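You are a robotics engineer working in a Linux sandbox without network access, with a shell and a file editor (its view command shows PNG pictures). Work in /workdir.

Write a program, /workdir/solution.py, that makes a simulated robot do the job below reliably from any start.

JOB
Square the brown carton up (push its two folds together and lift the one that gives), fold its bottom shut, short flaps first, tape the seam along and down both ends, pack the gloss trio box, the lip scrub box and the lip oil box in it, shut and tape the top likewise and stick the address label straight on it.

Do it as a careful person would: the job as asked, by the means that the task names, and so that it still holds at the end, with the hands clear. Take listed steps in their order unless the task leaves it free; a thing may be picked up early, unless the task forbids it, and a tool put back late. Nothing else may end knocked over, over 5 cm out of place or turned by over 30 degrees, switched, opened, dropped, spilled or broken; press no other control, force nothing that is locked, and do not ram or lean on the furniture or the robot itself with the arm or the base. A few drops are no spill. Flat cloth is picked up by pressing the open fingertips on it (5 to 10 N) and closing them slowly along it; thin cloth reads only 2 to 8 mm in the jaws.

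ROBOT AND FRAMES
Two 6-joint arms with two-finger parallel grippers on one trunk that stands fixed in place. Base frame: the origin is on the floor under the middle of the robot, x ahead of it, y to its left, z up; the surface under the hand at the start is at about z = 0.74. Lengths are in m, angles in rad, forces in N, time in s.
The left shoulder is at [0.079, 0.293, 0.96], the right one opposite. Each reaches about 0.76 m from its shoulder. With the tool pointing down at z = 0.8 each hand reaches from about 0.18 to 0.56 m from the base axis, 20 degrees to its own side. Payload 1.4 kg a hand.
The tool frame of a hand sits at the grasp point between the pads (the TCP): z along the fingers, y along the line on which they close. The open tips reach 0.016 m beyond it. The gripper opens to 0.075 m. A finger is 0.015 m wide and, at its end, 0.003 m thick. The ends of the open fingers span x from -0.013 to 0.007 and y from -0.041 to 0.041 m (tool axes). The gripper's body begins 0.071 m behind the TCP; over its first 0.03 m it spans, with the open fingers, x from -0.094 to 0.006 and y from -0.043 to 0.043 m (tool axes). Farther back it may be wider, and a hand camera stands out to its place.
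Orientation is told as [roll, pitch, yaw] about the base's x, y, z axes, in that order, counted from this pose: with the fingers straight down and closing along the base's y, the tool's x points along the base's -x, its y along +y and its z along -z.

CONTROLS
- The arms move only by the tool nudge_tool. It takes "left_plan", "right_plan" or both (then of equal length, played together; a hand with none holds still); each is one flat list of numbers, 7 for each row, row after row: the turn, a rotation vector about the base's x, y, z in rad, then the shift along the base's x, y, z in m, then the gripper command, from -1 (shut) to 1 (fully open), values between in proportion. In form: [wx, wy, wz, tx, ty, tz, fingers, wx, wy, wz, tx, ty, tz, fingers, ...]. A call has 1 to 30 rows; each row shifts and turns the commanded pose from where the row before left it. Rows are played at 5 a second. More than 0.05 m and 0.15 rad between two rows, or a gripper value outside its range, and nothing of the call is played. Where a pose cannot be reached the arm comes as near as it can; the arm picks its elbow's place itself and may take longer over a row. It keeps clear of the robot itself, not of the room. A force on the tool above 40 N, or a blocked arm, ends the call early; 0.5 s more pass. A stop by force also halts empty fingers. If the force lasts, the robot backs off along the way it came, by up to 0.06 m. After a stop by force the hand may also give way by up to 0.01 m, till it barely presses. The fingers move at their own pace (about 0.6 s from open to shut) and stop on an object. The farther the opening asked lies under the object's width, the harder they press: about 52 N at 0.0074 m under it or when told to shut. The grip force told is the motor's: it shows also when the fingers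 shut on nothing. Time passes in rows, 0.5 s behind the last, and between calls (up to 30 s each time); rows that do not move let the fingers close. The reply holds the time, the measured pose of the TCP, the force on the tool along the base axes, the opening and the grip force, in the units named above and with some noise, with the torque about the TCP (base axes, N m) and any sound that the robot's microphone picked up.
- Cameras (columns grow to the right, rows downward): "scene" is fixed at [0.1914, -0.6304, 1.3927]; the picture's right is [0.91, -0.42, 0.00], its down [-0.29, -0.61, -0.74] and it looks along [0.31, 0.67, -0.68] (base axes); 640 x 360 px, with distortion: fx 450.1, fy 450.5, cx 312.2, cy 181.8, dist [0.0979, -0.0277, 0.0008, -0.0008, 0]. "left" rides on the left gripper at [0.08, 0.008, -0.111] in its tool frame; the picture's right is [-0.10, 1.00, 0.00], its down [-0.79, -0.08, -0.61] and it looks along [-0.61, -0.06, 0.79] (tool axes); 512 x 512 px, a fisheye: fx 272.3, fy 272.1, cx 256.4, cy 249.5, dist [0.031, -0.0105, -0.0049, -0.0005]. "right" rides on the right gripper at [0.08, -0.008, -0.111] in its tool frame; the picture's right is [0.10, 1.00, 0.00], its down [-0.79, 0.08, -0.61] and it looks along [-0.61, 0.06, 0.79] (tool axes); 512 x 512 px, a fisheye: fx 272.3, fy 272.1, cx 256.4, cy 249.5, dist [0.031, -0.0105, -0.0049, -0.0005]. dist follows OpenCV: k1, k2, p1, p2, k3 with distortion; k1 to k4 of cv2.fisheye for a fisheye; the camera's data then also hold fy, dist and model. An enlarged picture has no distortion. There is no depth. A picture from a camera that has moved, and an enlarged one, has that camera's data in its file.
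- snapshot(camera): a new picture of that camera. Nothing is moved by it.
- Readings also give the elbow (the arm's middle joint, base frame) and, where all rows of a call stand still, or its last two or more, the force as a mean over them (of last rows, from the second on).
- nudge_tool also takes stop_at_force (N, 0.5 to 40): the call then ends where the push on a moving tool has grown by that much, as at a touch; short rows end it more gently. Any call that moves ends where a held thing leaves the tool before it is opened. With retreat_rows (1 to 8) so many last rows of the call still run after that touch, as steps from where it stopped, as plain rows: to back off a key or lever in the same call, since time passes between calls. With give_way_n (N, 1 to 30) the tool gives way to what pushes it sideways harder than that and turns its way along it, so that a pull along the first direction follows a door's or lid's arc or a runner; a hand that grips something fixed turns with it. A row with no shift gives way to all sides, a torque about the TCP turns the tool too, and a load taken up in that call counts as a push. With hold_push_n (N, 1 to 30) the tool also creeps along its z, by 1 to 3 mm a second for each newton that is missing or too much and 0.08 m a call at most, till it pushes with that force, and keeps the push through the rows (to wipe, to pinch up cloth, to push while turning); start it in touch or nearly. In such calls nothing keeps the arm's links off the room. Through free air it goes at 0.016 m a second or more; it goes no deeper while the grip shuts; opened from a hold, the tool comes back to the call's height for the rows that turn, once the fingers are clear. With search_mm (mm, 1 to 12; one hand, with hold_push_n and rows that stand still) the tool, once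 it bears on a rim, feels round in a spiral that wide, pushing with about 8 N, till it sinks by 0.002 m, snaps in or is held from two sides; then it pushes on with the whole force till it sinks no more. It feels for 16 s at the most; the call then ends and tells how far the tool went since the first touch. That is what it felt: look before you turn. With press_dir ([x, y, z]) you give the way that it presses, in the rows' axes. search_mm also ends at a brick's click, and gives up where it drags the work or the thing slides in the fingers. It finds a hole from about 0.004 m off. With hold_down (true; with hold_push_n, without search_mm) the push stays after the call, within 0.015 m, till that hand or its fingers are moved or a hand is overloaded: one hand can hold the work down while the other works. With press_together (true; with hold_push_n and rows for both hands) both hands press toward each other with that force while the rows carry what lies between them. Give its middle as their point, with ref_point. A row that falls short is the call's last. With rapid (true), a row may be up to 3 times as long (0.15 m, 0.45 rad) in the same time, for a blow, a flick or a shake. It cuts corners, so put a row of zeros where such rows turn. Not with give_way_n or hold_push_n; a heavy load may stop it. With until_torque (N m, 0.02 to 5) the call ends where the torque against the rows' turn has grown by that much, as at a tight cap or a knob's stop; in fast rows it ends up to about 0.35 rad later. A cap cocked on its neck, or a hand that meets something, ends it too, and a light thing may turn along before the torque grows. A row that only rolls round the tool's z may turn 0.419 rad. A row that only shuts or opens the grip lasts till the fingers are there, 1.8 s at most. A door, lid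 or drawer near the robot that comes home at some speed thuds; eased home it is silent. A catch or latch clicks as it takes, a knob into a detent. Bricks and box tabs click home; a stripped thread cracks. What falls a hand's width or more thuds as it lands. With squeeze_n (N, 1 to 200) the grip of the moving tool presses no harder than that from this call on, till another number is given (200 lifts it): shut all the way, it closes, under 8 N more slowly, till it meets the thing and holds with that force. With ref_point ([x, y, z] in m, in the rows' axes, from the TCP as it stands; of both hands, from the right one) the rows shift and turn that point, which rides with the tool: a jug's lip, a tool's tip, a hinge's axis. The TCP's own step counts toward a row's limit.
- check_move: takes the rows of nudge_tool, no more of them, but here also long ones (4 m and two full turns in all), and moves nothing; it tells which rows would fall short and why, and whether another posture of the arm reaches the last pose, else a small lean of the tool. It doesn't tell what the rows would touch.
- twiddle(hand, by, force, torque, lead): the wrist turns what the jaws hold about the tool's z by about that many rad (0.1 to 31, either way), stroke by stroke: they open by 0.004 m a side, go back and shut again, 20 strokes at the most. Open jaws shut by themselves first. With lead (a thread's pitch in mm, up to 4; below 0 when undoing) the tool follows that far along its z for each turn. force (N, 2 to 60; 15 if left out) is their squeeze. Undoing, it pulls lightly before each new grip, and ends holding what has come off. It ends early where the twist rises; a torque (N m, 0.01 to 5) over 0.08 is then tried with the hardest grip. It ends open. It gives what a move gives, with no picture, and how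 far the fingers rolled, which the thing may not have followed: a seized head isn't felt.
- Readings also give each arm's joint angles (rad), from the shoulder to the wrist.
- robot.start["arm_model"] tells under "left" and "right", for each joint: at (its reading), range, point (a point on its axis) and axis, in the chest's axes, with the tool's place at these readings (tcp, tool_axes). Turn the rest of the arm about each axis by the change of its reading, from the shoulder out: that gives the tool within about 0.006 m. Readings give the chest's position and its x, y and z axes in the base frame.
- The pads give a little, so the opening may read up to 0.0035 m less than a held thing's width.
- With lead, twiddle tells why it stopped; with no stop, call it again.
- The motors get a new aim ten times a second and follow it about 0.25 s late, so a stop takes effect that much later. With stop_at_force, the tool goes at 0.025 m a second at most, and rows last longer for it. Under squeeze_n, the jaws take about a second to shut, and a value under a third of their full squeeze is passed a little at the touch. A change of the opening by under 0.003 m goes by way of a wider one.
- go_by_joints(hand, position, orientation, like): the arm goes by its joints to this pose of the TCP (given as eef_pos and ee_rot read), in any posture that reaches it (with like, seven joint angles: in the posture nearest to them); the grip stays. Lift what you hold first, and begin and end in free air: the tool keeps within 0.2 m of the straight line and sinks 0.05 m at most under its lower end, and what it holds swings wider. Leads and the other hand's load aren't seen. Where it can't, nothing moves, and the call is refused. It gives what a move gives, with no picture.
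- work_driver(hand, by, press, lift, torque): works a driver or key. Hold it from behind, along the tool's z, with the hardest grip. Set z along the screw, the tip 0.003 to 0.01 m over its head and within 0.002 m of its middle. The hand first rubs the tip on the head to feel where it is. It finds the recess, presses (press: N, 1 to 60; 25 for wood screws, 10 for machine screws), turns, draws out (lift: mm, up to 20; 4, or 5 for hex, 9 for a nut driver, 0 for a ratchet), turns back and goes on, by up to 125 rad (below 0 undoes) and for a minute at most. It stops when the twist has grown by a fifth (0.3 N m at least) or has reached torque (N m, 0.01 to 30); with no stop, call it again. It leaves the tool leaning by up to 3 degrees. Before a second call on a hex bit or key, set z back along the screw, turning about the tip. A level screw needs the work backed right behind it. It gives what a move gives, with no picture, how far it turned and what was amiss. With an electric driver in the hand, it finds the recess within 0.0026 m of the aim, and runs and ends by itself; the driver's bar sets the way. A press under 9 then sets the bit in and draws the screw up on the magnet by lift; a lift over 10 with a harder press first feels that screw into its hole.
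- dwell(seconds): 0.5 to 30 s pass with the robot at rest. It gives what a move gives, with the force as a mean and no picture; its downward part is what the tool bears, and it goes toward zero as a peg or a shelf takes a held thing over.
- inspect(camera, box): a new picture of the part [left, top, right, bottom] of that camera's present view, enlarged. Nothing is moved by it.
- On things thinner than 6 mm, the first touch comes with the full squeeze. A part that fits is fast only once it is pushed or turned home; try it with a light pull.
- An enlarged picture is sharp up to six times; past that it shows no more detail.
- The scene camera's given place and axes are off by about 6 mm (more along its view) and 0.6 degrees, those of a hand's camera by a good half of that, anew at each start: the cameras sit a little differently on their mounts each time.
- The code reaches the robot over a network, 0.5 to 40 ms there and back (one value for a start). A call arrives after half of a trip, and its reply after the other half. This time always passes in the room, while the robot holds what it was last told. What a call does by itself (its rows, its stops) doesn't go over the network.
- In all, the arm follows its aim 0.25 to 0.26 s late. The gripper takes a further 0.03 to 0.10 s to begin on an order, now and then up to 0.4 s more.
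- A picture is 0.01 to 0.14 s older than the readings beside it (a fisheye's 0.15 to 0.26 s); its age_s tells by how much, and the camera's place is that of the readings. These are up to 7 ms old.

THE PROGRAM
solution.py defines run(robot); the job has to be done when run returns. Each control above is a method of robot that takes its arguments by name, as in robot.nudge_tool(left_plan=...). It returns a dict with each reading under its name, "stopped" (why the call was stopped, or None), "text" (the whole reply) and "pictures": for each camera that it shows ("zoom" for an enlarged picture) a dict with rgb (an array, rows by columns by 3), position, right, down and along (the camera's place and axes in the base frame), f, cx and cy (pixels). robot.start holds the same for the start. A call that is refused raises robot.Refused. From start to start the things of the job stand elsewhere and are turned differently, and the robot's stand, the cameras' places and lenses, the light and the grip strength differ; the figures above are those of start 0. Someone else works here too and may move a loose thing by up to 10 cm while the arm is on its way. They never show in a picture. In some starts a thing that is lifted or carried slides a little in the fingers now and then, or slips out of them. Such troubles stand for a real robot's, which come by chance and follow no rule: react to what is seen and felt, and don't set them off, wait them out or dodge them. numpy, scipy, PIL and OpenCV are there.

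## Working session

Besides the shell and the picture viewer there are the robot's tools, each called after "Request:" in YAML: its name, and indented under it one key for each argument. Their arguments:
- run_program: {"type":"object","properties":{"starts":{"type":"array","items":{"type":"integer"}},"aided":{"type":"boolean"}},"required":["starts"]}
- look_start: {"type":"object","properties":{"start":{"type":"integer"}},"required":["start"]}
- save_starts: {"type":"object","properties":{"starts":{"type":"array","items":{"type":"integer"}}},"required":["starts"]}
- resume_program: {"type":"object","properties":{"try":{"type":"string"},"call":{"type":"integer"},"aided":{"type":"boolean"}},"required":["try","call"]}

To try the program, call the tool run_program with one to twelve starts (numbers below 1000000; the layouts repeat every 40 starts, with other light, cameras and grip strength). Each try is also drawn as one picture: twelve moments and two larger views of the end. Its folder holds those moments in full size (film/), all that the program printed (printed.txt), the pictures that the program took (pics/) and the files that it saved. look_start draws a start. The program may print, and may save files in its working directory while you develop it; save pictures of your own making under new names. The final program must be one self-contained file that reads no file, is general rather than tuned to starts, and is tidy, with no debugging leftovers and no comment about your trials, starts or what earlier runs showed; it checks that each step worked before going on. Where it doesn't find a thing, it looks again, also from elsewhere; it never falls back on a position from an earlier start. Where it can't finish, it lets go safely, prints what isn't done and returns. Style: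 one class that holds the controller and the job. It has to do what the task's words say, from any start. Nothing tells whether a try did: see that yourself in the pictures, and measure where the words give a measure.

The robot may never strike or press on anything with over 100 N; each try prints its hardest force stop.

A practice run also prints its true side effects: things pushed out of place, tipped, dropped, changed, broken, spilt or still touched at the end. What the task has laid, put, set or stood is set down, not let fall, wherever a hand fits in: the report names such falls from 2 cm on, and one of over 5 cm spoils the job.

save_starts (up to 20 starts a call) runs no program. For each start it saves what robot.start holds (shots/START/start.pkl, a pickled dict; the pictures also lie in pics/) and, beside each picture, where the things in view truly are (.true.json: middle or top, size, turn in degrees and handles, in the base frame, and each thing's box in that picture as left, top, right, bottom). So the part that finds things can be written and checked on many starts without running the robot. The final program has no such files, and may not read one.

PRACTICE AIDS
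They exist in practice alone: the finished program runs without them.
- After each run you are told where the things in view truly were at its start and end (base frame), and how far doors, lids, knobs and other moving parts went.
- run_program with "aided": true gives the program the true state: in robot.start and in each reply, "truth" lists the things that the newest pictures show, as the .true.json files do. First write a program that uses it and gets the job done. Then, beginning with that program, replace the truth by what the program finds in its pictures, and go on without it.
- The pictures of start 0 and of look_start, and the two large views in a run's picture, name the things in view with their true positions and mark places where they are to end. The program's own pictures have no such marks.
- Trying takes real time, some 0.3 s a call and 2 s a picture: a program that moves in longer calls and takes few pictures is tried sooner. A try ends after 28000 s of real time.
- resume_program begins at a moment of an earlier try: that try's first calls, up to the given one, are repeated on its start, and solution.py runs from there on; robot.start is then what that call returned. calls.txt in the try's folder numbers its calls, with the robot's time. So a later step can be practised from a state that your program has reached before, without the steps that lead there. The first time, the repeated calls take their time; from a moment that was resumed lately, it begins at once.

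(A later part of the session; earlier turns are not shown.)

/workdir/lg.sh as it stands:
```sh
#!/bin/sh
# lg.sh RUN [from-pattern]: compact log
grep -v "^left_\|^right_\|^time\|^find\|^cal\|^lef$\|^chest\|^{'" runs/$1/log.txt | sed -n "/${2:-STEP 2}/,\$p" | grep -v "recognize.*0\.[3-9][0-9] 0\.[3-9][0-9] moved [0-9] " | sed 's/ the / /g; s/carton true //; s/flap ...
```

View /workdir/runs/065_start486/film.png

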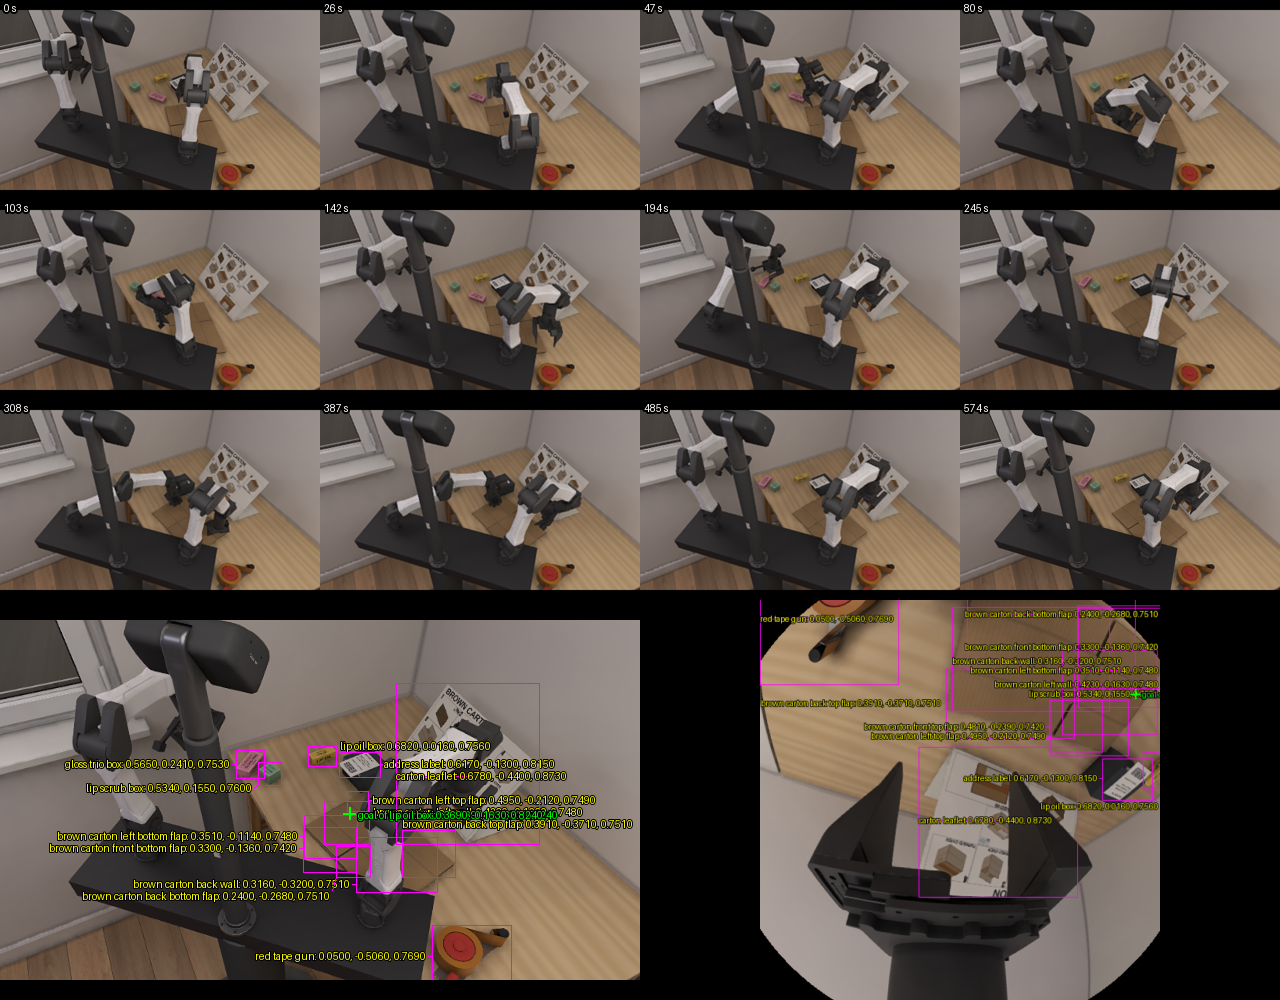

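```bash
cd /workdir; ./lg.sh 065_start487 "STEP 9" 200 | head -40; echo; ./lg.sh 065_start489 "STEP 1" 170 | grep -v "^stopped\|^STOP" | head -90; grep "^STOP" runs/065_start4{89,88}/log.txt runs/065_start508/log.txt | cut -c1-130
```

```text
S9 453 t948
  #74 387,2,793 u1,-100,0 skew -2 -1,1,-12,-16/90,90,90,90 | guess off 6,3,1 0,0,2 | fit 0.56/1 err 3,2,1 0,0,0 -0 0,-1,0,0 pack:2101
  #75 packed -3,5,0 trio -1,-18,-33 -2 scrub 0,-31,0 2 oil -295,62,-38 -0
S10 481 t1001
TROUBLE T lip oil box is not in jaws ['<lambda>:2177', 'pack:2098', 'fetch:1490', 'pick:1387']
  #79 387,2,793 u1,-100,0 skew -2 -1,1,-12,-16/90,90,90,90 | guess off 3,2,1 0,0,0 | fit 0.58/7 err 2,1,1 0,0,0 0 0,-1,-1,0 work:2217
  #80 recognize lip oil box 0.56 0.45 moved 84 err 1,0 0.4 at 429,380 0 locate:1220
  #82 recognize lip oil box 0.54 0.40 moved 93 err -4,-1 1.2 at 426,383 3 locate:1220
TROUBLE T left arm cannot reach a place on its way ['<lambda>:2177', 'pack:2098', 'fetch:1491', 'shift_box:1467', 'rake:1461', 'slide:1436', 'move:854']
  #85 387,2,793 u1,-100,0 skew -2 -1,1,-12,-16/90,90,90,90 | guess off 2,1,1 0,0,0 | fit 0.56/6 err 4,1,1 0,0,0 0 0,0,-1,0 work:2217
TROUBLE T left arm cannot reach a place on its way ['<lambda>:2177', 'pack:2098', 'fetch:1491', 'shift_box:1467', 'rake:1461', 'slide:1436', 'move:854']
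  #88 387,2,793 u1,-100,0 skew -2 -1,1,-12,-16/90,90,90,90 | guess off 4,1,1 0,0,0 | fit 0.57/6 err 3,1,1 0,0,0 0 0,-1,0,0 work:2217
TROUBLE T left arm cannot reach a place on its way ['<lambda>:2177', 'pack:2098', 'fetch:1491', 'shift_box:1467', 'rake:1461', 'slide:1436', 'move:854']
  #91 387,2,793 u1,-100,0 skew -2 -1,1,-12,-16/90,90,90,90 | guess off 3,1,1 0,0,0 | fit 0.57/6 err 4,1,1 0,0,0 0 1,-1,-1,0 work:2217
TROUBLE T left arm cannot reach a place on its way ['<lambda>:2177', 'pack:2098', 'fetch:1491', 'shift_box:1467', 'rake:1461', 'slide:1436', 'move:854']
  #94 387,3,793 u1,-100,0 skew -2 -1,1,-12,-16/90,90,90,90 | guess off 4,1,1 0,0,0 | fit 0.59/6 err 2,0,1 0,0,0 0 1,0,0,0 work:2217
TROUBLE T left arm cannot reach a place on its way ['<lambda>:2177', 'pack:2098', 'fetch:1491', 'shift_box:1467', 'rake:1461', 'slide:1436', 'move:854']
  #97 387,2,793 u1,-100,0 skew -2 -1,1,-12,-16/90,90,90,90 | guess off 2,0,1 0,0,0 | fit 0.60/6 err 1,0,1 0,0,0 1 2,-1,2,0 work:2217
  #99 recognize lip oil box 0.53 0.40 moved 85 err -2,0 0.0 at 420,383 -2 locate:1220
  #101 recognize lip oil box 0.56 0.38 moved 85 err 0,-2 0.2 at 418,381 -2 locate:1220
stopped 634 meet:990<slide:1433<rake:1461 stopped in row 2 (left hand): arm was blocked (hand on something o
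STOP settle:781<meet:990 1322.5 stopped in row 2 (left hand): arm was blocked (hand on something outside); commanded pose is now measured one
TROUBLE T a move was stopped (stopped in row 2 (left hand): arm was blocked (hand on something outside); commanded pose is now measured one) ['<lambda>:2177', 'pack:2098', 'fetch:1491', 'shift_box:146
  #104 387,2,793 u1,-100,0 skew -2 -1,1,-12,-16/90,90,90,90 | guess off 1,0,1 0,0,0 | fit 0.60/6 err 4,1,1 0,0,0 0 1,-1,0,-1 work:2217
END call 648 t1351

S1 84 t139
TROUBLE T lip oil box is not in jaws ['make_room:1534', 'park:1483', 'shift_box:1475', 'pick:1387']
  #33 recognize lip oil box 0.48 0.46 moved 78 err 2,2 0.6 at 464,120 -146 locate:1220
  #37 recognize lip scrub box 0.49 0.25 moved 35 err 1,2 -0.1 at 702,50 -175 locate:1220
S2 145 t241
  #39 recognize flat carton 0.69 0.25 moved 5 err -1,4 0.1 at 371,-272 -107 locate:1220
  #41 recognize flat carton 0.71 0.28 moved 11 err -1,1 0.0 at 409,-164 -90 locate:1220
  #43 408,-94,823 u-7,-100,0 skew 6 0,0,0,0/0,1,0,0 | guess off 1,21,1 0,0,4 | fit 0.47/4 err 0,-2,0 0,0,0 -2 0,1,0,0 open_tube:1636
S3 193 t337
  #45 382,-12,871 u0,-100,0 skew 6 0,0,-1,0/0,1,0,1 | guess off 8,2,-1 0,0,0 | fit 0.56/2 err 6,0,-1 0,0,0 -0 1,-1,-2,2 lead_carton:1672
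S4 208 t379
  #47 379,-14,871 u6,-100,0 skew 2 96,93,-1,-1/0,1,1,1 | guess off 9,1,-1 0,0,-3 | fit 0.59/1 err 2,1,-1 0,0,0 0 0,1,-3,2 fold_short_flaps:1878
S5 247 t476
  #49 340,-119,871 u85,-53,0 skew 2 95,93,-1,-1/0,1,0,1 | guess off 10,-1,-1 0,0,0 | fit 0.57/3 err 2,3,-1 0,0,0 -0 2,2,-2,2 lead_carton:1672
  #51 340,-122,871 u85,-53,0 skew 2 95,93,51,52/0,1,1,2 | guess off 2,5,-1 0,0,0 | fit 0.58/1 err 6,-1,-1 0,0,0 -0 1,2,0,0 fold_long_flaps:1891
S6 287 t565
TROUBLE T a move was stopped (stopped in row 1 (right hand): force on tool passed its limit at 40 N (the readings are from after stop); commanded pose is now measured one
  #56 343,-126,871 u87,-50,0 skew 2 95,94,90,90/0,1,1,2 | guess off 3,3,-1 0,0,-2 | fit 0.48/31 err 6,2,-1 0,0,0 1 -1,5,7,-29 work:2217
  #57 recognize tape gun 0.68 0.49 moved 13 err 6,0 0.0 at 44,-552 -31 locate:1220
TROUBLE T a move was stopped (stopped in row 1 (right hand): force on tool passed its limit at 40 N (the readings are from after stop); commanded pose is now measured one
  #61 350,-130,871 u89,-45,0 skew 2 95,93,90,90/0,1,1,2 | guess off -1,6,-1 0,0,-3 | fit 0.53/7 err 6,2,-1 0,0,0 -0 -1,0,2,-51 work:2217
  #62 recognize tape gun 0.65 0.55 moved 14 err 5,0 -0.3 at 48,-556 -32 locate:1220
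TROUBLE T a move was stopped (stopped in row 1 (right hand): force on tool passed its limit at 40 N (the readings are from after stop); commanded pose is now measured one
  #66 359,-136,871 u91,-41,0 skew 2 95,94,90,90/0,1,0,1 | guess off -2,7,-1 0,0,-3 | fit 0.49/7 err 7,-4,-1 0,0,1 -0 -5,0,5,-23 work:2217
  #67 recognize tape gun 0.75 0.44 moved 11 err 4,-3 1.0 at 52,-563 -32 locate:1220
TROUBLE T a move was stopped (stopped in row 1 (right hand): force on tool passed its limit at 40 N (the readings are from after stop); commanded pose is now measured one
  #71 368,-140,871 u94,-35,0 skew 2 95,94,90,90/0,1,1,0 | guess off -2,1,-1 0,0,-3 | fit 0.49/7 err 2,0,-1 0,0,0 -0 -7,-10,4,4 work:2217
  #73 seam ###########################################################
  #74 recognize tape gun 0.77 0.46 moved 13 err 4,-4 0.3 at 57,-568 -33 locate:1220
TROUBLE T a move was stopped (stopped in row 1 (right hand): force on tool passed its limit at 40 N (the readings are from after stop); commanded pose is now measured one
  #77 368,-140,871 u94,-35,0 skew 2 95,94,90,90/0,1,1,0 | guess off 2,0,-1 0,0,0 | fit 0.46/7 err 4,3,-1 0,0,0 -0 -11,-12,16,15 work:2217
  #79 seam ###########################################################
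  #80 recognize tape gun 0.77 0.46 moved 24 err 5,-2 -0.1 at 60,-555 -31 locate:1220
S7 658 t1325
  #86 430,-153,793 u90,-43,0 skew -2 0,0,1,1/94,92,90,90 | guess off -80,33,62 36,82,3 | fit 0.56/81 err 10,-1,8 0,0,0 -0 3,0,1,-1 roll:1735
  #88 429,-152,793 u91,-42,0 skew -2 0,0,-15,-13/91,92,90,90 | guess off 11,-2,8 0,0,0 | fit 0.55/1 err 7,0,8 0,0,0 -0 2,0,1,2 spread_long_flaps:1838
S8 695 t1432
  #90 382,-1,793 u0,-100,0 skew -2 0,0,-13,-13/90,92,90,90 | guess off 8,1,8 0,0,0 | fit 0.57/3 err 7,3,8 0,0,0 -0 -2,0,1,1 lead_carton:1672
  #93 recognize gloss trio box 0.60 0.55 moved 27 err 0,5 0.6 at 527,195 168 locate:1220
  #96 381,0,793 u-1,-100,0 skew -2 0,-1,-13,-13/90,90,90,90 | guess off 8,2,8 0,0,0 | fit 0.56/1 err 6,3,8 0,0,0 0 -2,0,1,-1 pack:2101
  #97 packed 0,0,0 trio 4,-23,-33 -0 scrub -52,320,-33 6 oil -129,230,-37 -17
S9 753 t1548
  #99 recognize lip scrub box 0.38 0.36 moved 81 err -5,13 1.5 at 695,63 -173 locate:1220
  #101 recognize lip scrub box 0.37 0.24 moved 82 err -14,19 18.0 at 686,72 -158 locate:1220
  #102 recognize lip scrub box 0.50 0.29 moved 29 err -1,5 1.0 at 699,58 -175 locate:1220
  #103 recognize lip scrub box 0.44 0.33 moved 83 err -5,8 -0.2 at 691,64 -176 locate:1220
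  #105 recognize lip scrub box 0.40 0.35 moved 77 err -6,14 0.9 at 690,74 -176 locate:1220
  #106 recognize lip scrub box 0.58 0.31 moved 14 err 1,3 -0.5 at 697,63 -177 locate:1220
  #107 recognize lip scrub box 0.61 0.38 moved 77 err 1,4 0.1 at 687,54 -176 locate:1220
TROUBLE T lip scrub box does not come within reach ['<lambda>:2177', 'pack:2098', 'fetch:1492']
  #110 381,0,793 u-1,-100,0 skew -2 0,-1,-13,-13/90,90,90,90 | guess off 6,3,8 0,0,0 | fit 0.56/6 err 7,-1,8 0,0,0 1 0,-1,2,0 work:2217
  #111 recognize lip scrub box 0.38 0.32 moved 82 err -7,7 -0.3 at 678,62 -177 locate:1220
  #112 recognize lip scrub box 0.51 0.29 moved 12 err 3,7 2.0 at 689,63 -175 locate:1220
  #113 recognize lip scrub box 0.60 0.33 moved 76 err -4,3 -0.4 at 677,54 -176 locate:1220
  #115 recognize lip scrub box 0.26 0.31 moved 80 err -11,9 -1.0 at 669,66 -178 locate:1220
  #116 recognize lip scrub box 0.53 0.36 moved 12 err -1,3 -0.3 at 679,60 -177 locate:1220
  #117 recognize lip scrub box 0.38 0.34 moved 84 err -1,5 -0.9 at 678,67 -179 locate:1220
  #118 recognize lip scrub box 0.51 0.29 moved 2 err -2,4 0.3 at 677,66 -177 locate:1220
  #119 recognize lip scrub box 0.43 0.36 moved 86 err -6,7 -0.3 at 673,71 -179 locate:1220
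  #121 recognize lip scrub box 0.28 0.33 moved 82 err -8,8 -1.3 at 670,78 180 locate:1220
  #122 recognize lip scrub box 0.50 0.33 moved 10 err -1,3 0.1 at 678,73 -179 locate:1220
TROUBLE T lip scrub box does not come within reach ['<lambda>:2177', 'pack:2098', 'fetch:1492']
  #124 381,0,793 u-1,-100,0 skew -2 0,-1,-13,-13/90,90,90,90 | guess off 7,0,8 0,0,0 | fit 0.58/6 err 7,3,8 0,0,0 0 0,0,0,-1 work:2217
  #125 recognize lip scrub box 0.40 0.34 moved 76 err -3,14 1.1 at 675,87 -178 locate:1220
  #126 recognize lip scrub box 0.53 0.34 moved 11 err -3,4 -1.2 at 675,78 -180 locate:1220
  #131 380,1,793 u-1,-100,0 skew -2 0,-1,-13,-13/90,90,90,90 | guess off 8,2,8 0,0,0 | fit 0.57/1 err 8,1,8 0,0,0 -0 -1,0,1,-1 pack:2101
  #132 packed -5,2,0 trio 4,-23,-33 1 scrub -2,-30,0 1 oil -171,210,-37 8
S10 968 t1973
  #133 recognize lip oil box 0.46 0.39 moved 58 err 1,6 -0.6 at 592,175 -173 locate:1220
  #139 386,1,793 u-1,-100,0 skew -2 0,-1,-13,-13/90,90,90,90 | guess off 2,1,8 0,0,0 | fit 0.61/1 err 6,3,8 0,0,0 0 -2,0,1,0 pack:2101
  #140 packed 0,0,0 trio 4,-23,-33 -0 scrub -2,-30,0 1 oil 3,39,-30 1
S11 1015 t2057
  #142 385,1,793 u-1,-100,0 skew -2 89,90,-13,-13/90,90,90,90 | guess off 7,2,8 0,0,0 | fit 0.57/1 err 4,-1,8 0,0,0 0 2,2,1,1 fold_short_flaps:1878
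S12 1055 t2156
  #144 349,-117,793 u84,-55,0 skew -2 89,90,-13,-13/90,90,90,90 | guess off 1,-3,8 0,0,1 | fit 0.58/3 err 6,0,8 0,0,0 1 0,3,1,-1 lead_carton:1672
  #146 383,-86,792 u90,-43,0 skew -2 88,89,38,38/90,90,90,90 | guess off -29,-31,9 0,0,-7 | fit 0.63/2 err 7,-1,9 0,0,0 0 1,3,0,0 fold_long_flaps:1891
TROUBLE T long spring back too far ['fold_long_flaps:1893']
  #148 383,-86,792 u90,-43,0 skew -2 88,89,38,38/90,90,90,90 | guess off 7,-1,9 0,0,0 | fit 0.64/6 err 5,-1,9 0,0,-1 -1 0,1,0,1 work:2217
  #150 392,-71,793 u92,-39,0 skew -2 88,89,38,38/90,90,90,90 | guess off -4,-16,8 0,0,-3 | fit 0.53/1 err 4,0,8 0,0,-1 -1 1,2,1,2 fold_long_flaps:1891
S13 1131 t2310
TROUBLE T tape gun is held up ['tape:2042', 'lay_tape:1990', 'roll_on:2362', 'roll_on:1976']
  #155 391,-70,792 u92,-39,0 skew -2 90,90,89,90/90,90,90,90 | guess off 5,0,9 0,0,-1 | fit 0.57/6 err 2,1,9 0,0,0 -1 2,-4,-1,1 work:2217
  #157 seam .................................#######..#################
TROUBLE T tape gun is held up ['tape:2042', 'lay_tape:1990', 'roll_on:2362', 'roll_on:1976']
  #162 391,-70,792 u92,-39,0 skew -2 91,90,89,90/90,90,90,90 | guess off 3,1,9 0,0,-1 | fit 0.55/6 err 0,2,9 0,0,0 -2 -5,-2,3,-2 work:2217
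  #164 seam ..........................................#################
  #165 recognize tape gun 0.76 0.45 moved 10 err 4,0 0.4 at 65,-554 -32 locate:1220
TROUBLE T a move was stopped (stopped in row 1 (right hand): force on tool passed its limit at 40 N (the readings are from after stop); commanded pose is now measured one
  #168 391,-70,792 u92,-39,0 skew -2 91,90,89,90/90,90,90,90 | guess off 1,2,9 0,0,0 | fit 0.53/6 err 6,0,9 0,0,0 -0 -5,6,2,1 work:2217
  #170 seam ..................................#########################
runs/065_start489/log.txt:STOP set_down:1423<put:1427 709.8 stopped in row 1 (right hand): the force on the tool passed its limit 
runs/065_start489/log.txt:STOP set_down:1423<put:1427 882.3 stopped in row 1 (right hand): the force on the tool passed its limit 
runs/065_start489/log.txt:STOP set_down:1423<put:1427 1047.8 stopped in row 1 (right hand): the force on the tool passed its limit
runs/065_start489/log.txt:STOP set_down:1423<put:1427 1216.1 stopped in row 1 (right hand): the force on the tool passed its limit
runs/065_start489/log.txt:STOP set_down:1423<put:1427 1279.1 stopped in row 1 (right hand): the force on the tool passed its limit
runs/065_start489/log.txt:STOP set_down:1423<put:1427 2527.6 stopped in row 1 (right hand): the force on the tool passed its limit
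runs/065_start489/log.txt:STOP set_down:1423<put:1427 2585.8 stopped in row 1 (right hand): the force on the tool passed its limit
runs/065_start488/log.txt:STOP squeeze:1597<open_tube:1616 262.0 stopped in row 7 (left hand): the arm was blocked (hand on someth
runs/065_start508/log.txt:STOP squeeze:1597<open_tube:1616 403.0 stopped in row 3 (right hand): the force on the tool passed its l
```

```bash
cd /workdir; cat mv.sh; sed -n 150,228p src/bb_things.py; grep -n "def rest" -A22 src/*.py | cut -d- -f3- | head -40
```

```text
#!/bin/sh
# mv.sh RUN STEP PATTERN [from,to] : compact moves of one step
awk -v s="$2" '/^STEP/{on=($2==s)} on' runs/$1/moves.txt | grep -E "$3" | sed -E 's/[a-z_]+:([0-9]+)<[a-z_<>]+:[0-9]+/\1/; s/ [lr]w=[0-9]*//g; s/ w0//g; s/ t[0-9]+ / /' | sed -n "${4:-1,40}p" | cut -c1-${5:-200}
    """How far the farthest corner of a box lies from where it was."""
    return length(corners(a) - corners(b)).max()


def finger_on(h, box, hold, lift=0, force=None):
    """Shut fingers on a point of the box, leaning away from their arm's root and rolled as the hold tells."""
    point, lean, roll = hold
    p = box.c + box.R @ point
    out = unit(at_height(p - ARMS[h].root, 0))
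    return poke(p + EZ * lift, frame_zx(mix(-EZ, out, lean), -out) @ yawed(roll), -EZ, force)


def holds_at(points, rolled_up_to=90):
    """The holds for fingertips on these points; rolled fingers that lean far do not touch with their pads."""
    return [(point, lean, roll) for point in points for lean in (10, 25, 38, 48, -12, -28, 53, 58, 65)
            for roll in (0, 45, -45, 90, -90) if lean < rolled_up_to or not roll]


def balls_of(name):
    """The balls that cover a thing that is carried, in its own frame."""
    return GUN_BALLS if name == 'tape gun' else np.c_[corners(block((0, 0, 0), THINGS[name].half - .008)), [.008] * 8]


def symmetries(name):
    """The turns that leave a small box as it was."""
    return range(0, 360, 90 if THINGS[name].half[0] == THINGS[name].half[1] else 180)


def grasps_on(name, leans):
    """The ways to take a small box across its width, in its own frame."""
    half = THINGS[name].half
    return [Way(EZ * max(.024 - half[2], half[2] - .004), frame_zy(mix(-EZ, heading(yaw), lean), heading(yaw + 90)), 1)
            for lean in leans for yaw in symmetries(name)]


def flap_pinches(carton):
    """The ways to pinch one of the carton's upper long flaps, in its own frame."""
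    pinches = []
    for along, lean, side, flip in product((0, -.045, .045, -.075, .075), PINCH_LEANS, (1, -1), (1, -1)):
        flap = mix(EZ, -EY * side, carton.flaps[0, 2 + (side < 0)])
        R = frame_zy(mix(-flap, EX, lean), np.cross(flap, EX) * flip)
        pinches.append(Way(vec(along, .0815 * side, .05) + flap * .062, R, .4))
    return pinches


def gun_grasps(side):
    """The ways to take the gun's handle: with the hand's camera toward the nose (-1) or away from it (1)."""
    return [Way(vec(-.045, -.017, -.004), frame_zy(mix(-EZ, EX, lean), EY * side), .6)
            for lean in ((15, 20, 10) if side < 0 else (0, 10, 20, 30, -10, 40))]


# Balls that cover the flat carton, and these with the room that squaring it up takes.
FLAT_BALLS = np.array([[x, y, 0, .06] for x in np.linspace(-.15, .15, 5) for y in (-.09, 0, .09)])
SQUARING_BALLS = np.vstack([FLAT_BALLS, [[-.225, y, 0, .07] for y in (-.085, .085)], [[-.28, .045, .04, .07], [.2, 0, 0, .07]]])
ACROSS, ASLANT = -90, -32
# Where a kind of work is best done: a place or that of other work, the carton's yaw, balls that cover the room that it takes,
# the least distance from the table's edge, and the greatest from the left arm's root.
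Work = namedtuple('Work', 'wish yaw balls margin reach')
WORK = {'squaring': Work((.41, -.14), ACROSS, SQUARING_BALLS, .11, 1),
        'short flaps': Work((.39, -.01), ACROSS, np.array([[0, 0, 0, .17]]), .095, 1),
        'long flaps': Work((.42, -.04), ASLANT, np.array([[0, 0, 0, .19]]), .13, 1),
        'packing': Work('short flaps', ACROSS, np.array([[x, y, 0, .06] for x in (-.075, .075) for y in (-.045, .045)]), .085, .445)}
# The table, as far as it might reach, and the robot's own trunk.
FIXTURES = {'table': block((.6, 0, TABLE - .1), (1, 2, .1)), 'trunk': block((-.025, 0, .86), (.197, .425, .025)),
            'mast': block((-.1, 0, 1.3), (.08, .08, .5))}
# Balls that cover a small box and the hand over it.
BOX_ROOM = np.array([[0, 0, 0, .07], [0, 0, .11, .105]])
# Where each hand works most easily.
HANDY = {'left': vec(.35, .26, TABLE), 'right': vec(.4, -.46, TABLE)}
# The leans of the hand that packs a box, of the hand that only moves it, and of one that pinches a flap.
UPRIGHT = (0, 4, -4)
LEANING = UPRIGHT + (15, -15, 25, -25, 35, -35, 45, -45)
PINCH_LEANS = (0, -15, 15, -30, 30, -45, 45, -60, 60)
# Where each box lies in the carton: across it, and over its floor.
STOWAGE = {'gloss trio box': (-.028, 0), 'lip scrub box': (-.034, .026), 'lip oil box': (.034, 0)}
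# Azimuth and pitch of the pictures that give the overview.
GLANCES = {'left': ((-40, 3), (-45, 44), (0, 14), (-10, 44)), 'right': ((-35, 8), (-25, 42), (20, 34), (45, 5))}
FURTHER_GLANCES = {'left': ((-70, 25), (-25, 25), (15, 0)), 'right': ((-5, 15), (50, 25), (75, 0))}

src/d_see.py:32:    def rest(self, h):
        self.go(h, self.perch(h, -5 if h == 'left' else 25, 15))

    def glance(self, h, azimuth, pitch):
        self.go(h, self.perch(h, azimuth, pitch))
        return self.snap(h)

    def view_ways(self, h, centre, leans, distances, ease=.7):
        """Waypoints within easy reach from which the camera looks at the centre."""
        draws = self.rng.uniform((0, 0, leans[0], distances[0]), (360, 360, leans[1], distances[1]), (2500, 4))
        ways = [gaze_at(centre, mix(-EZ, heading(a), lean), distance, heading(b)) for a, b, lean, distance in draws]
        score = self.rate(h, [[way] for way in ways], room=.045)
        ways = [way for way, x in zip(ways, score) if x > min(ease, score.max() - .1)]
        if score.max() < .3:
            raise Trouble(f'the {h} camera cannot be brought near enough')
        return ways, np.array([inverse(self.arm[h], way.p, way.R)[0] for way in ways])

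    def look(self, h, points, leans=(0, 60), ignore=(), side=EZ, ease=.7):
        """A picture, rather from that side, in which as many of the points as may be are in clear sight."""
        centre = points.mean(0)
        ways, q = self.view_ways(h, centre, leans, length(points - centre).max() + vec(.13, .33), ease)
        blind = cv2.dilate(blind_spots(self.mount[h], 1, (512, 512)), np.ones((25, 25)))
        cameras = [carried(self.mount[h], way.p, way.R) for way in ways]
```

```bash
cd /workdir; sed -n 1,75p src/z_dev.py | cut -c1-220 | grep -n "moves\|def \|print" | head -30; grep -v "^left_\|^right_\|^time\|^chest" runs/065_start489/log.txt | sed -n '1,/STEP 1/p' | cut -c1-260; for r in 486 488 505 508 481 487; do grep "^cal" runs/065_start$r/log.txt | tail -2 | cut -c1-200; done
```

```text
5:np.set_printoptions(precision=4, suppress=True, linewidth=200)
7:def log(*a):
8:    builtins.print(*a, file=LOG, flush=True)
9:def I(x): return ','.join(str(int(round(v))) if np.isfinite(v) else 'nan' for v in np.ravel(x))
10:def plain(x):
15:def unplain(x):
20:def caller(n=1):
26:def flat_true(T):
34:def tube_true(T, old):
50:def like(t, mine):
57:    def __init__(s, robot): s.r, s.n, s.truth, s.start, s.Refused = robot, 0, {}, robot.start, robot.Refused; s.take(robot.start)
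58:    def take(s, reply):
61:    def __getattr__(s, name):
62:        def call(**k):
71:    def __init__(s, robot):
73:    def view_of(s, h):
STEP 0 find the things call 0 t0 real 0
find flat carton 0.47 -19,16 -4.1 at 364,-254 -110
find flat carton 0.5 -3,-6 -0.1 at 380,-275 -106
cal 16 1,2,3,10,2,2,4,1,2,2,1,1,2,3,2,5 frame -10,-5,0 -0.8
cal 24 1,1,1,2,2,1,2,3,2,2,2,3,1,2,2,1,1,2,2,2,5 frame -11,-6,0 -0.8
find gloss trio box 0.49 -4,2 0.8 at 382,36 -165
find lip scrub box 0.36 -12,-2 36.8 at 689,45 -138
find lip oil box 0.34 -4,3 1.8 at 532,102 -147
find label feeder 0.29 -12,-3 -2.2 at 627,-148 -138
find tape gun 0.42 6,1 -0.2 at 39,-550 -30
  #25 recognize tape gun 0.76 0.50 moved 1 err 6,0 -0.0 at 38,-551 -30 locate:1220
  #26 recognize label feeder 0.34 0.57 moved 17 err 2,-1 -0.6 at 641,-146 -136 locate:1220
STEP 1 make room call 84 t139 real 230
cal 16 1,1,2,2,0,4,1,3,4,6,2,2,3,2,2 frame -2,5,0 1.2
cal 24 1,2,2,2,2,2,2,1,1,1,2,2,2,3,3,2,2,2,2 frame -2,4,0 0.9
cal 16 2,2,1,4,2,1,2,3,3,2,1,3,2,6,3,2 frame 3,2,0 0.1
cal 24 2,4,1,3,1,2,1,2,3,2,2,1,2,2,2,2,1,3,2,4,2,2 frame 2,1,0 0.1
cal 16 3,1,3,3,1,2,2,2,2,2,1,7,2,3 frame -16,3,0 0.2
cal 24 2,2,1,2,2,2,2,4,3,1,2,2,3,1,2,1,2,2,1,2,2,3,3 frame -17,3,0 0.3
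cal 16 1,23,6,2,2,2,1,1,1,1,2,2,2,3 frame -19,-8,0 -0.7
cal 24 2,2,1,2,2,2,2,3,5,1,3,2,1,1,1,1,2,1,3,4,1,2 frame -21,-7,0 -0.6
cal 16 3,2,2,2,1,2,1,2,4,3,3,2,3,1,1,1 frame -4,-7,0 -0.4
cal 24 1,2,1,1,1,1,2,2,1,2,1,2,1,1,4,3,4,1,2,1,2,1 frame -5,-6,0 -0.3
cal 16 3,1,1,3,2,10,2,3,2,4,1,7,2,3,2 frame 0,-1,0 0.1
cal 24 2,2,1,2,2,1,1,3,1,1,2,2,2,2,1,3,2,1,1,5,2,2,2 frame 0,1,0 0.3
```

```bash
cd /workdir; ./mv.sh 065_start489 6 "set_down|put|pick" 1,14 210; echo; ./mv.sh 065_start489 1 "slide|pick" 1,22 210; echo;  ./mv.sh 065_start487 10 "slide|pick|topple" 1,16 210
```

```text
292 1371 r:-7,-542,835 lag-3,-2,0 F1,1,3 off7/2 w60 q-125,7,136,40,76,84 bbf=51 bw=92 lbf=93 fbf=52
295 1379 r:-12,-544,805 lag-2,-2,0 F1,0,3 off7/2 w60 q-126,13,138,32,76,84 bbf=51 bw=92 lbf=93 fbf=52
296 1381 r:-12,-542,765 lag-2,-3,0 F0,0,2 off7/2 w60 q-126,21,140,21,76,84 bbf=51 bw=92 lbf=93 fbf=52
297 1382 r:-14,-544,764 lag-1,-1,1 F0,1,3 off8/2 w22 q-126,21,140,20,75,84 bw=92 bbf=51 lbf=93 fbf=52
298 1389 r:-13,-548,826 lag-1,3,-1 F2,-1,-8 off24/5 w22 q-126,9,136,36,75,84 bw=92 bbf=51 lbf=93 fbf=52
356 1426 r:-12,-550,822 lag-1,3,-1 F1,0,-2 off12/5 w22 q-125,9,136,35,76,85 bw=92 lbf=94 bbf=90 fbf=90
357 1416 r:-12,-544,782 lag-1,-2,-1 F1,-1,-2 off5/3 w22 q-125,17,139,25,77,85 bw=92 lbf=94 bbf=90 fbf=90
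358 1419 r:-9,-547,764 lag-4,1,-9 F-1,2,14 off19/2 w22 q-126,21,140,20,74,85 bw=92 lbf=94 bbf=90 fbf=90
359 1422 r:-9,-547,764 lag-4,1,-9 F-1,2,14 off21/3 w22 q-126,21,140,20,74,85 bw=92 lbf=94 bbf=90 fbf=90
377 1371 r:-3,-542,835 lag0,-2,0 F1,0,2 off7/1 w60 q-124,5,137,39,76,87 bw=92 lbf=94 bbf=90 fbf=90
380 1379 r:-8,-544,804 lag-2,-2,1 F2,-1,2 off7/1 w60 q-125,12,139,31,76,85 bw=92 lbf=94 bbf=90 fbf=90
381 1381 r:-7,-540,762 lag-3,-6,3 F2,0,2 off5/1 w60 q-126,21,141,20,76,85 bw=92 lbf=94 bbf=90 fbf=90
382 1382 r:-8,-542,762 lag-2,-3,3 F0,1,3 off6/1 w22 q-126,21,141,19,75,85 bw=92 lbf=94 bbf=90 fbf=90
383 1389 r:-11,-549,826 lag1,3,-1 F0,0,-8 off23/5 w22 q-125,8,137,36,75,85 bw=92 lbf=94 bbf=90 fbf=90

88 1371 l:385,36,834 lag1,1,0 F7,-4,-1 off9/3 w75 q-39,35,91,45,78,-52 bw=178
91 1379 l:387,34,806 lag1,0,-2 F0,0,2 off19/2 w75 q-39,38,92,40,78,-52 bw=178
92 1381 l:386,34,765 lag2,0,-1 F0,-1,3 off19/2 w75 q-39,43,95,33,78,-52 bw=178
93 1382 l:387,35,765 lag1,0,-1 F0,0,5 off19/2 w48 q-39,43,95,33,78,-52 bw=178
94 1389 l:385,36,822 lag3,-2,2 F1,0,-4 off22/2 w48 q-39,37,91,43,78,-52 bw=178
107 1371 l:535,104,836 lag2,-2,2 F6,-2,0 off15/2 w75 q-25,53,60,54,69,-54 bw=178
110 1379 l:539,105,810 lag0,-1,-2 F1,-1,2 off24/2 w75 q-25,54,64,47,69,-54 bw=178
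111 1381 l:539,105,771 lag0,0,-3 F1,0,2 off25/2 w75 q-25,57,67,41,69,-54 bw=178
112 1382 l:539,105,768 lag0,-1,0 F-1,2,2 off23/2 q-25,58,67,41,69,-54 bw=178
127 1371 l:461,121,838 lag1,0,0 F6,-4,-1 off11/3 w74 q-28,35,90,42,68,-59 bw=178
130 1379 l:466,124,809 lag1,0,-1 F0,-1,2 off19/2 w74 q-27,38,92,37,68,-59 bw=178
131 1381 l:467,124,769 lag0,-1,-1 F-1,0,2 off20/2 w74 q-27,43,95,29,68,-58 bw=178
132 1382 l:467,124,769 lag-1,-1,-1 F1,0,6 off20/2 w29 q-27,43,95,29,68,-58 bw=178
133 1389 l:465,125,827 lag1,-2,1 F1,0,-3 off22/3 w29 q-27,37,90,41,68,-58 bw=178

486 1371 l:444,299,838 lag2,1,0 F-7,0,0 off7/2 w75 q0,41,81,59,89,0 rbf=90 btf=-12 bw=92 bbf=90 fbf=90 ftf=-16
489 1379 l:449,299,808 lag0,0,0 F-1,0,2 off17/2 w75 q0,44,83,54,89,0 rbf=90 bw=92 btf=-12 bbf=90 fbf=90 ftf=-16
490 1381 l:448,299,768 lag0,0,0 F1,0,3 off18/2 w75 q0,48,86,47,89,0 rbf=90 bw=92 bbf=90 btf=-12 fbf=90
491 1382 l:447,298,767 lag1,1,1 F-1,0,2 off16/2 q0,48,86,47,90,0 rbf=90 bw=92 bbf=90 btf=-12 fbf=90
510 989 l:439,377,821 lag1,2,0 F3,-1,-2 off7/2 q12,16,150,-42,89,0 rbf=90 bw=92 btf=-12 bbf=90
511 1434 l:436,377,777 lag5,2,2 F0,0,6 off35/6 q12,28,151,-55,90,1 rbf=90 bw=92 bbf=90 btf=-12
512 1436 l:392,379,778 lag4,1,1 F2,0,-1 off16/3 q14,24,161,-62,90,1 rbf=90 bbf=90 bw=92 fbf=90
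513 1436 l:338,375,768 lag13,6,13 F3,-1,-2 off4/1 q16,23,171,-67,90,1 rbf=90 fbf=90 bbf=90 bw=92
514 1439 l:356,381,828 lag-5,-1,-2 F0,0,-5 off7/1 q16,0,169,-48,90,1 rbf=90 ftf=-16 bbf=90 fbf=90
521 989 l:423,392,821 lag1,0,-2 F4,0,-3 off7/2 q15,19,158,-61,89,1 rbf=90 bw=92 btf=-12 bbf=90
522 1434 l:424,393,776 lag0,-1,2 F-1,0,7 off27/5 q15,35,157,-76,90,1 rbf=90 bw=92 bbf=90 btf=-12
523 1436 l:386,351,763 lag14,4,16 F2,2,5 off19/3 q10,36,165,-81,90,1 rbf=90 bbf=90 bw=92 fbf=90 btf=-12
539 989 l:422,392,817 lag3,0,2 F1,-1,3 off8/1 q15,20,158,-62,90,1 rbf=90 bw=92 btf=-12 bbf=90
540 1434 l:423,393,776 lag1,-1,2 F-2,-2,6 off26/5 q15,35,157,-77,90,1 rbf=90 bw=92 bbf=90 btf=-12
541 1436 l:390,356,767 lag10,0,12 F4,3,5 off25/5 q11,36,165,-83,91,1 rbf=90 bbf=90 bw=92 fbf=90 btf=-12
557 989 l:421,391,817 lag2,2,2 F1,-1,2 off9/1 q15,19,158,-61,90,1 rbf=90 bw=92 btf=-12 bbf=90
```

```bash
cd /workdir; ./mv.sh 065_start489 9 "slide" 1,20 110; sed -n 76,112p src/z_dev.py | grep -n "pkl\|pickle\|npz" | cut -c1-200; grep -n "pkl" src/z_dev.py | cut -c1-220; cat t65.py | head -30 | cut -c1-200; grep -n "def poke" -B8 -A12 src/*.py | cut -d- -f3-
```

```text
758 989 l:697,44,828 lag1,0,2 F-10,3,1 off15/2 q-22,71,39,16,90,0 btf=-13 bw=92 bbf=90 rbf=90 lbf=90
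759 1434 l:696,45,782 lag2,-1,7 F-5,1,7 off64/7 q-22,76,41,11,90,0 bw=92 btf=-13 bbf=90 rbf=90 lbf=90
760 1436 l:673,91,767 lag14,-5,22 F7,-2,-2 off9/1 q-19,67,61,3,90,0 bw=92 btf=-13 bbf=90 rbf=90 lbf=90
761 1436 l:657,135,758 lag19,-5,31 F9,-3,-2 off16/1 q-15,62,72,-2,90,0 bw=92 btf=-13 bbf=90 rbf=90 lbf=90
762 1439 l:672,131,828 lag2,-2,6 F0,-1,-4 off32/3 q-15,56,70,2,90,0 btf=-13 bw=92 bbf=90 rbf=90
769 989 l:695,51,828 lag-1,-4,1 F-1,0,2 off27/2 q-21,69,43,14,90,0 btf=-13 bw=92 bbf=90 rbf=90 lbf=90
771 1434 l:691,49,782 lag2,-2,6 F-1,1,5 off62/7 q-22,73,46,8,89,0 bw=92 btf=-13 bbf=90 rbf=90 lbf=90
772 1436 l:672,93,773 lag11,-3,16 F5,-2,-2 off7/1 q-19,65,64,1,89,0 bw=92 btf=-13 bbf=90 rbf=90 lbf=90
773 1436 l:649,137,755 lag22,-4,34 F8,-2,-3 off20/2 q-15,61,75,-3,90,0 bw=92 btf=-13 bbf=90 rbf=90 fbf=90 lbf=
774 1439 l:669,135,830 lag1,-2,5 F0,0,-4 off31/2 q-15,54,73,0,90,0 btf=-13 bw=92 bbf=90 rbf=90
782 989 l:695,55,828 lag-1,-8,1 F-1,-1,2 off27/2 q-21,69,44,15,89,0 btf=-13 bw=92 bbf=90 rbf=90 lbf=90
784 1434 l:691,47,782 lag3,1,6 F-3,2,6 off63/7 q-22,73,46,8,90,0 bw=92 btf=-13 bbf=90 rbf=90 lbf=90
785 1436 l:681,88,785 lag2,3,4 F8,-4,0 off19/3 q-19,65,63,-1,90,0 bw=92 btf=-13 bbf=90 rbf=90 lbf=90
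786 1436 l:649,137,756 lag22,-4,34 F8,-3,-3 off19/2 q-15,61,75,-3,90,0 bw=92 btf=-13 bbf=90 rbf=90 fbf=90 lbf=
787 1439 l:668,133,830 lag3,0,5 F-1,0,-4 off31/3 q-15,54,73,0,90,0 btf=-13 bw=92 bbf=90 rbf=90
794 989 l:697,55,830 lag-2,-3,0 F-12,4,0 off21/3 q-21,70,43,15,89,0 btf=-13 bw=92 bbf=90 rbf=90 lbf=90
796 1434 l:691,52,783 lag4,0,6 F2,-1,5 off64/8 q-21,72,49,6,90,0 bw=92 btf=-13 bbf=90 rbf=90 lbf=90
797 1436 l:677,92,785 lag6,3,4 F8,-3,0 off19/3 q-18,64,65,-1,90,0 bw=92 btf=-13 bbf=90 rbf=90 lbf=90
798 1436 l:648,141,756 lag23,-4,34 F8,-3,-2 off19/3 q-15,60,76,-3,90,0 bw=92 btf=-13 bbf=90 rbf=90 fbf=90 lbf=
799 1439 l:669,139,831 lag1,-1,4 F0,-1,-4 off29/3 q-15,54,74,-1,90,0 btf=-13 bw=92 bbf=90 rbf=90
1:        pickle.dump(plain(dict(view=v._replace(image=None), blind=np.packbits(np.isnan(v.image[..., 0])), truth=s.robot.truth, fresh=s.robot.fresh, state=s.state(), where=caller(3))), open(name + '.
76:        pickle.dump(plain(dict(view=v._replace(image=None), blind=np.packbits(np.isnan(v.image[..., 0])), truth=s.robot.truth, fresh=s.robot.fresh, state=s.state(), where=caller(3))), open(name + '.pkl', 'wb'))
152:        pickle.dump(plain(dict(state=s.state(), truth=s.robot.truth, n=s.robot.n)), open(f'step{i}.pkl', 'wb'))
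167:        d = unplain(pickle.load(open(f'/workdir/runs/{RESUME[0]}/step{RESUME[1]}.pkl', 'rb'))); s.__dict__.update(d['state']); s.first = RESUME[1]; s.robot.n = d.get('n', 316); s.robot.truth = {**d['truth'], **s.robo
import re,sys,os,numpy as np
ALL=os.environ.get('ALL')
for run in sys.argv[1:]:
  for step in ('6','13'):
    on=False; out=[]; heard=''
    for l in open(f'runs/{run}/moves.txt'):
        if l.startswith('STEP'): on=l.split()[1]==step
        m=on and re.search(r'roller aim (\S+) at (\S+) side (\S+) \| true gun c (\S+) handle (\S+)',l)
        if m:
            aim=eval(m[1]); c,h=[np.array(eval(m[i]),float) for i in (4,5)]; d=complex(*(h-c)[[0,2]])
            r=d/complex(-93,16.5); r/=abs(r); p=complex(c[0],c[2])+r*complex(141,50)
            if (ALL or aim[0]>50 and aim[1]<-15) and '*' not in ''.join(out): out.append(f'{p.real:.0f},{p.imag-53.5:.0f}/{180+np.degrees(np.angle(r)):.0f}'+'r'*('rip' in heard)+'*'*('snap' in heard))
        heard=l
    if out: print(run[9:],step,*out)
    return min(width / .0375 - 1, 1)


def tip(p, R, grip=None, force=None, at=TIP):
    """The waypoint that puts the tool's point `at` at p."""
    return Way(p - R @ at, R, grip, force, at)


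src/a_base.py:205:def poke(p, R, way, force=None):
    """Shut fingers, with the corner of their tip that leads along `way` at p."""
    return tip(p, R, -1, force, TIP + np.clip(3 * way @ R, -1, 1) * vec(.006, .003, 0))


def shifted(way, shift):
    return way._replace(p=way.p + shift)


def fan(z, x, spreads=(12, 24), rolls=range(0, 360, 30)):
    """Tool orientations round the direction z, the nearest first."""
    tilts = [0 * EX] + [heading(way) * spread * DEG for spread in spreads for way in range(0, 360, 45)]
    return [frame_zx(z, x) @ turn(tilt) @ yawed(roll) for tilt in tilts for roll in rolls]
```

```bash
cd /workdir; grep -n "def chart_room" -A48 src/d_see.py | cut -d- -f2-; grep -n "def locate" -A28 src/d_see.py | cut -d- -f2-
```

```text
174:    def chart_room(self, views):
        """Finds the table, with the walls and the clutter beside it, and the leaflet."""
        self.table_top = c, R, half = self.seek('table', views, block((.55, -.15, TABLE), (0, 0, 0)), .3)[0]
        self.room['side wall'] = moved(block((.3, half[1] + .2, 0), (1, .2, 1)), c, R)
        self.room['rear wall'] = moved(block((half[0] + .2, 0, 0), (.2, 1, 1)), c, R)
        self.room['clutter'] = moved(block((0, -half[1] - .3, 0), (.4, .24, .12)), c, R)
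        c, R, _ = self.seek('leaflet', views, Box(c + R[:, 0] * .14, R @ yawed(-90), half), .16)[0]
        self.room['leaflet'] = moved(block((0, .02, .16), (.23, .025, .17)), c, R @ turn(-34 * DEG * EX))

    def gauge_wood(self, views):
        """The tint of the table's wood in each camera: it is brighter than most of what lies before the robot."""
        for h in HANDS:
            found = np.vstack([self.tints_at(view, square_grid(30, .01) * (.7, 1.2, 0) + (.45, -.12, TABLE)).reshape(-1, 3)
                               for view in views if view.hand == h])
            found = found[np.isfinite(found[:, 0])]
            low, high = np.percentile(found[:, 0], (55, 90))
            self.wood[h] = self.wood[h] + np.median(found[(found[:, 0] > low) & (found[:, 0] < high)], 0)

    def overview(self, glances):
        self.rest('right')
        views = []
        for h in HANDS:
            views += [self.glance(h, *aim) for aim in glances[h]]
            self.rest(h)
        return views

    def find(self, name, views):
        """Seeks a thing all over the table, in further pictures if need be."""
        R = self.room[name].R if name in self.room else self.table_top.R @ yawed(-90)
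        guess = Box(self.table_top.c + EZ * THINGS[name].half[2], R, THINGS[name].half)
        for glances in (None, FURTHER_GLANCES):
            views += self.overview(glances) if glances else []
            box, score = self.seek(name, views, guess, .7)
            if score > (.2 if name in ('label feeder', 'flat carton') else .3):
                self.room[name] = box
                return
        raise Trouble(f'the {name} is not found')

    def recognize(self, name, views):
        """Takes the thing's place from pictures that show it from near by; tells whether it was where it was thought."""
        before = self.room[name]
        box, score = self.seek(name, views, before, .13)
        box, fit = self.fit_thing(name, box, views, *((.004, 14) if name in BOXES else (.008, 24)))
        if score < .24 or np.nanmean(fit.support) < .15:
            return None
        self.room[name] = box
        return apart(before, box)

    def locate(self, name, *hands):
222:    def locate(self, name, *hands):
        """Looks at a thing from near by, again if it has been moved, and all over the table if it is gone."""
        for _ in range(4):
            moved_by = self.recognize(name, [self.look(h, corners(self.room[name]), ignore=[name]) for h in hands])
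            if moved_by is None:
                self.find(name, self.overview(GLANCES))
            elif moved_by < .045:
                return self.room[name]
        raise Trouble(f'the {name} is not seen clearly')

    def see_gun_in_hand(self):
        """Corrects the grasp by what the gun has slid and turned in the jaws."""
        view, (name, _, grasp, _, _), (p, R) = self.snap('right'), self.held['right'], self.pose('right')[:2]

        def grasp_at(x):
            return grasp._replace(p=grasp.p + vec(x[0], 0, x[1]), R=turn(EY * x[2] * DEG) @ grasp.R)

        def model(x, eye):
            axes = R @ grasp_at(x).R.T
            return placed(GUN_EDGES, p - axes @ grasp_at(x).p, axes), []

        fit = self.fit([view], [], model, vec(.005, .004, 1.5), 40, WOBBLE / 3)
        self.hold('right', name, self.held['right'].origin, grasp_at(fit.x))

    def set_carton(self, carton):
        self.carton = carton
        self.room.pop('flat carton', None)
        self.room.update(panels(carton))
```

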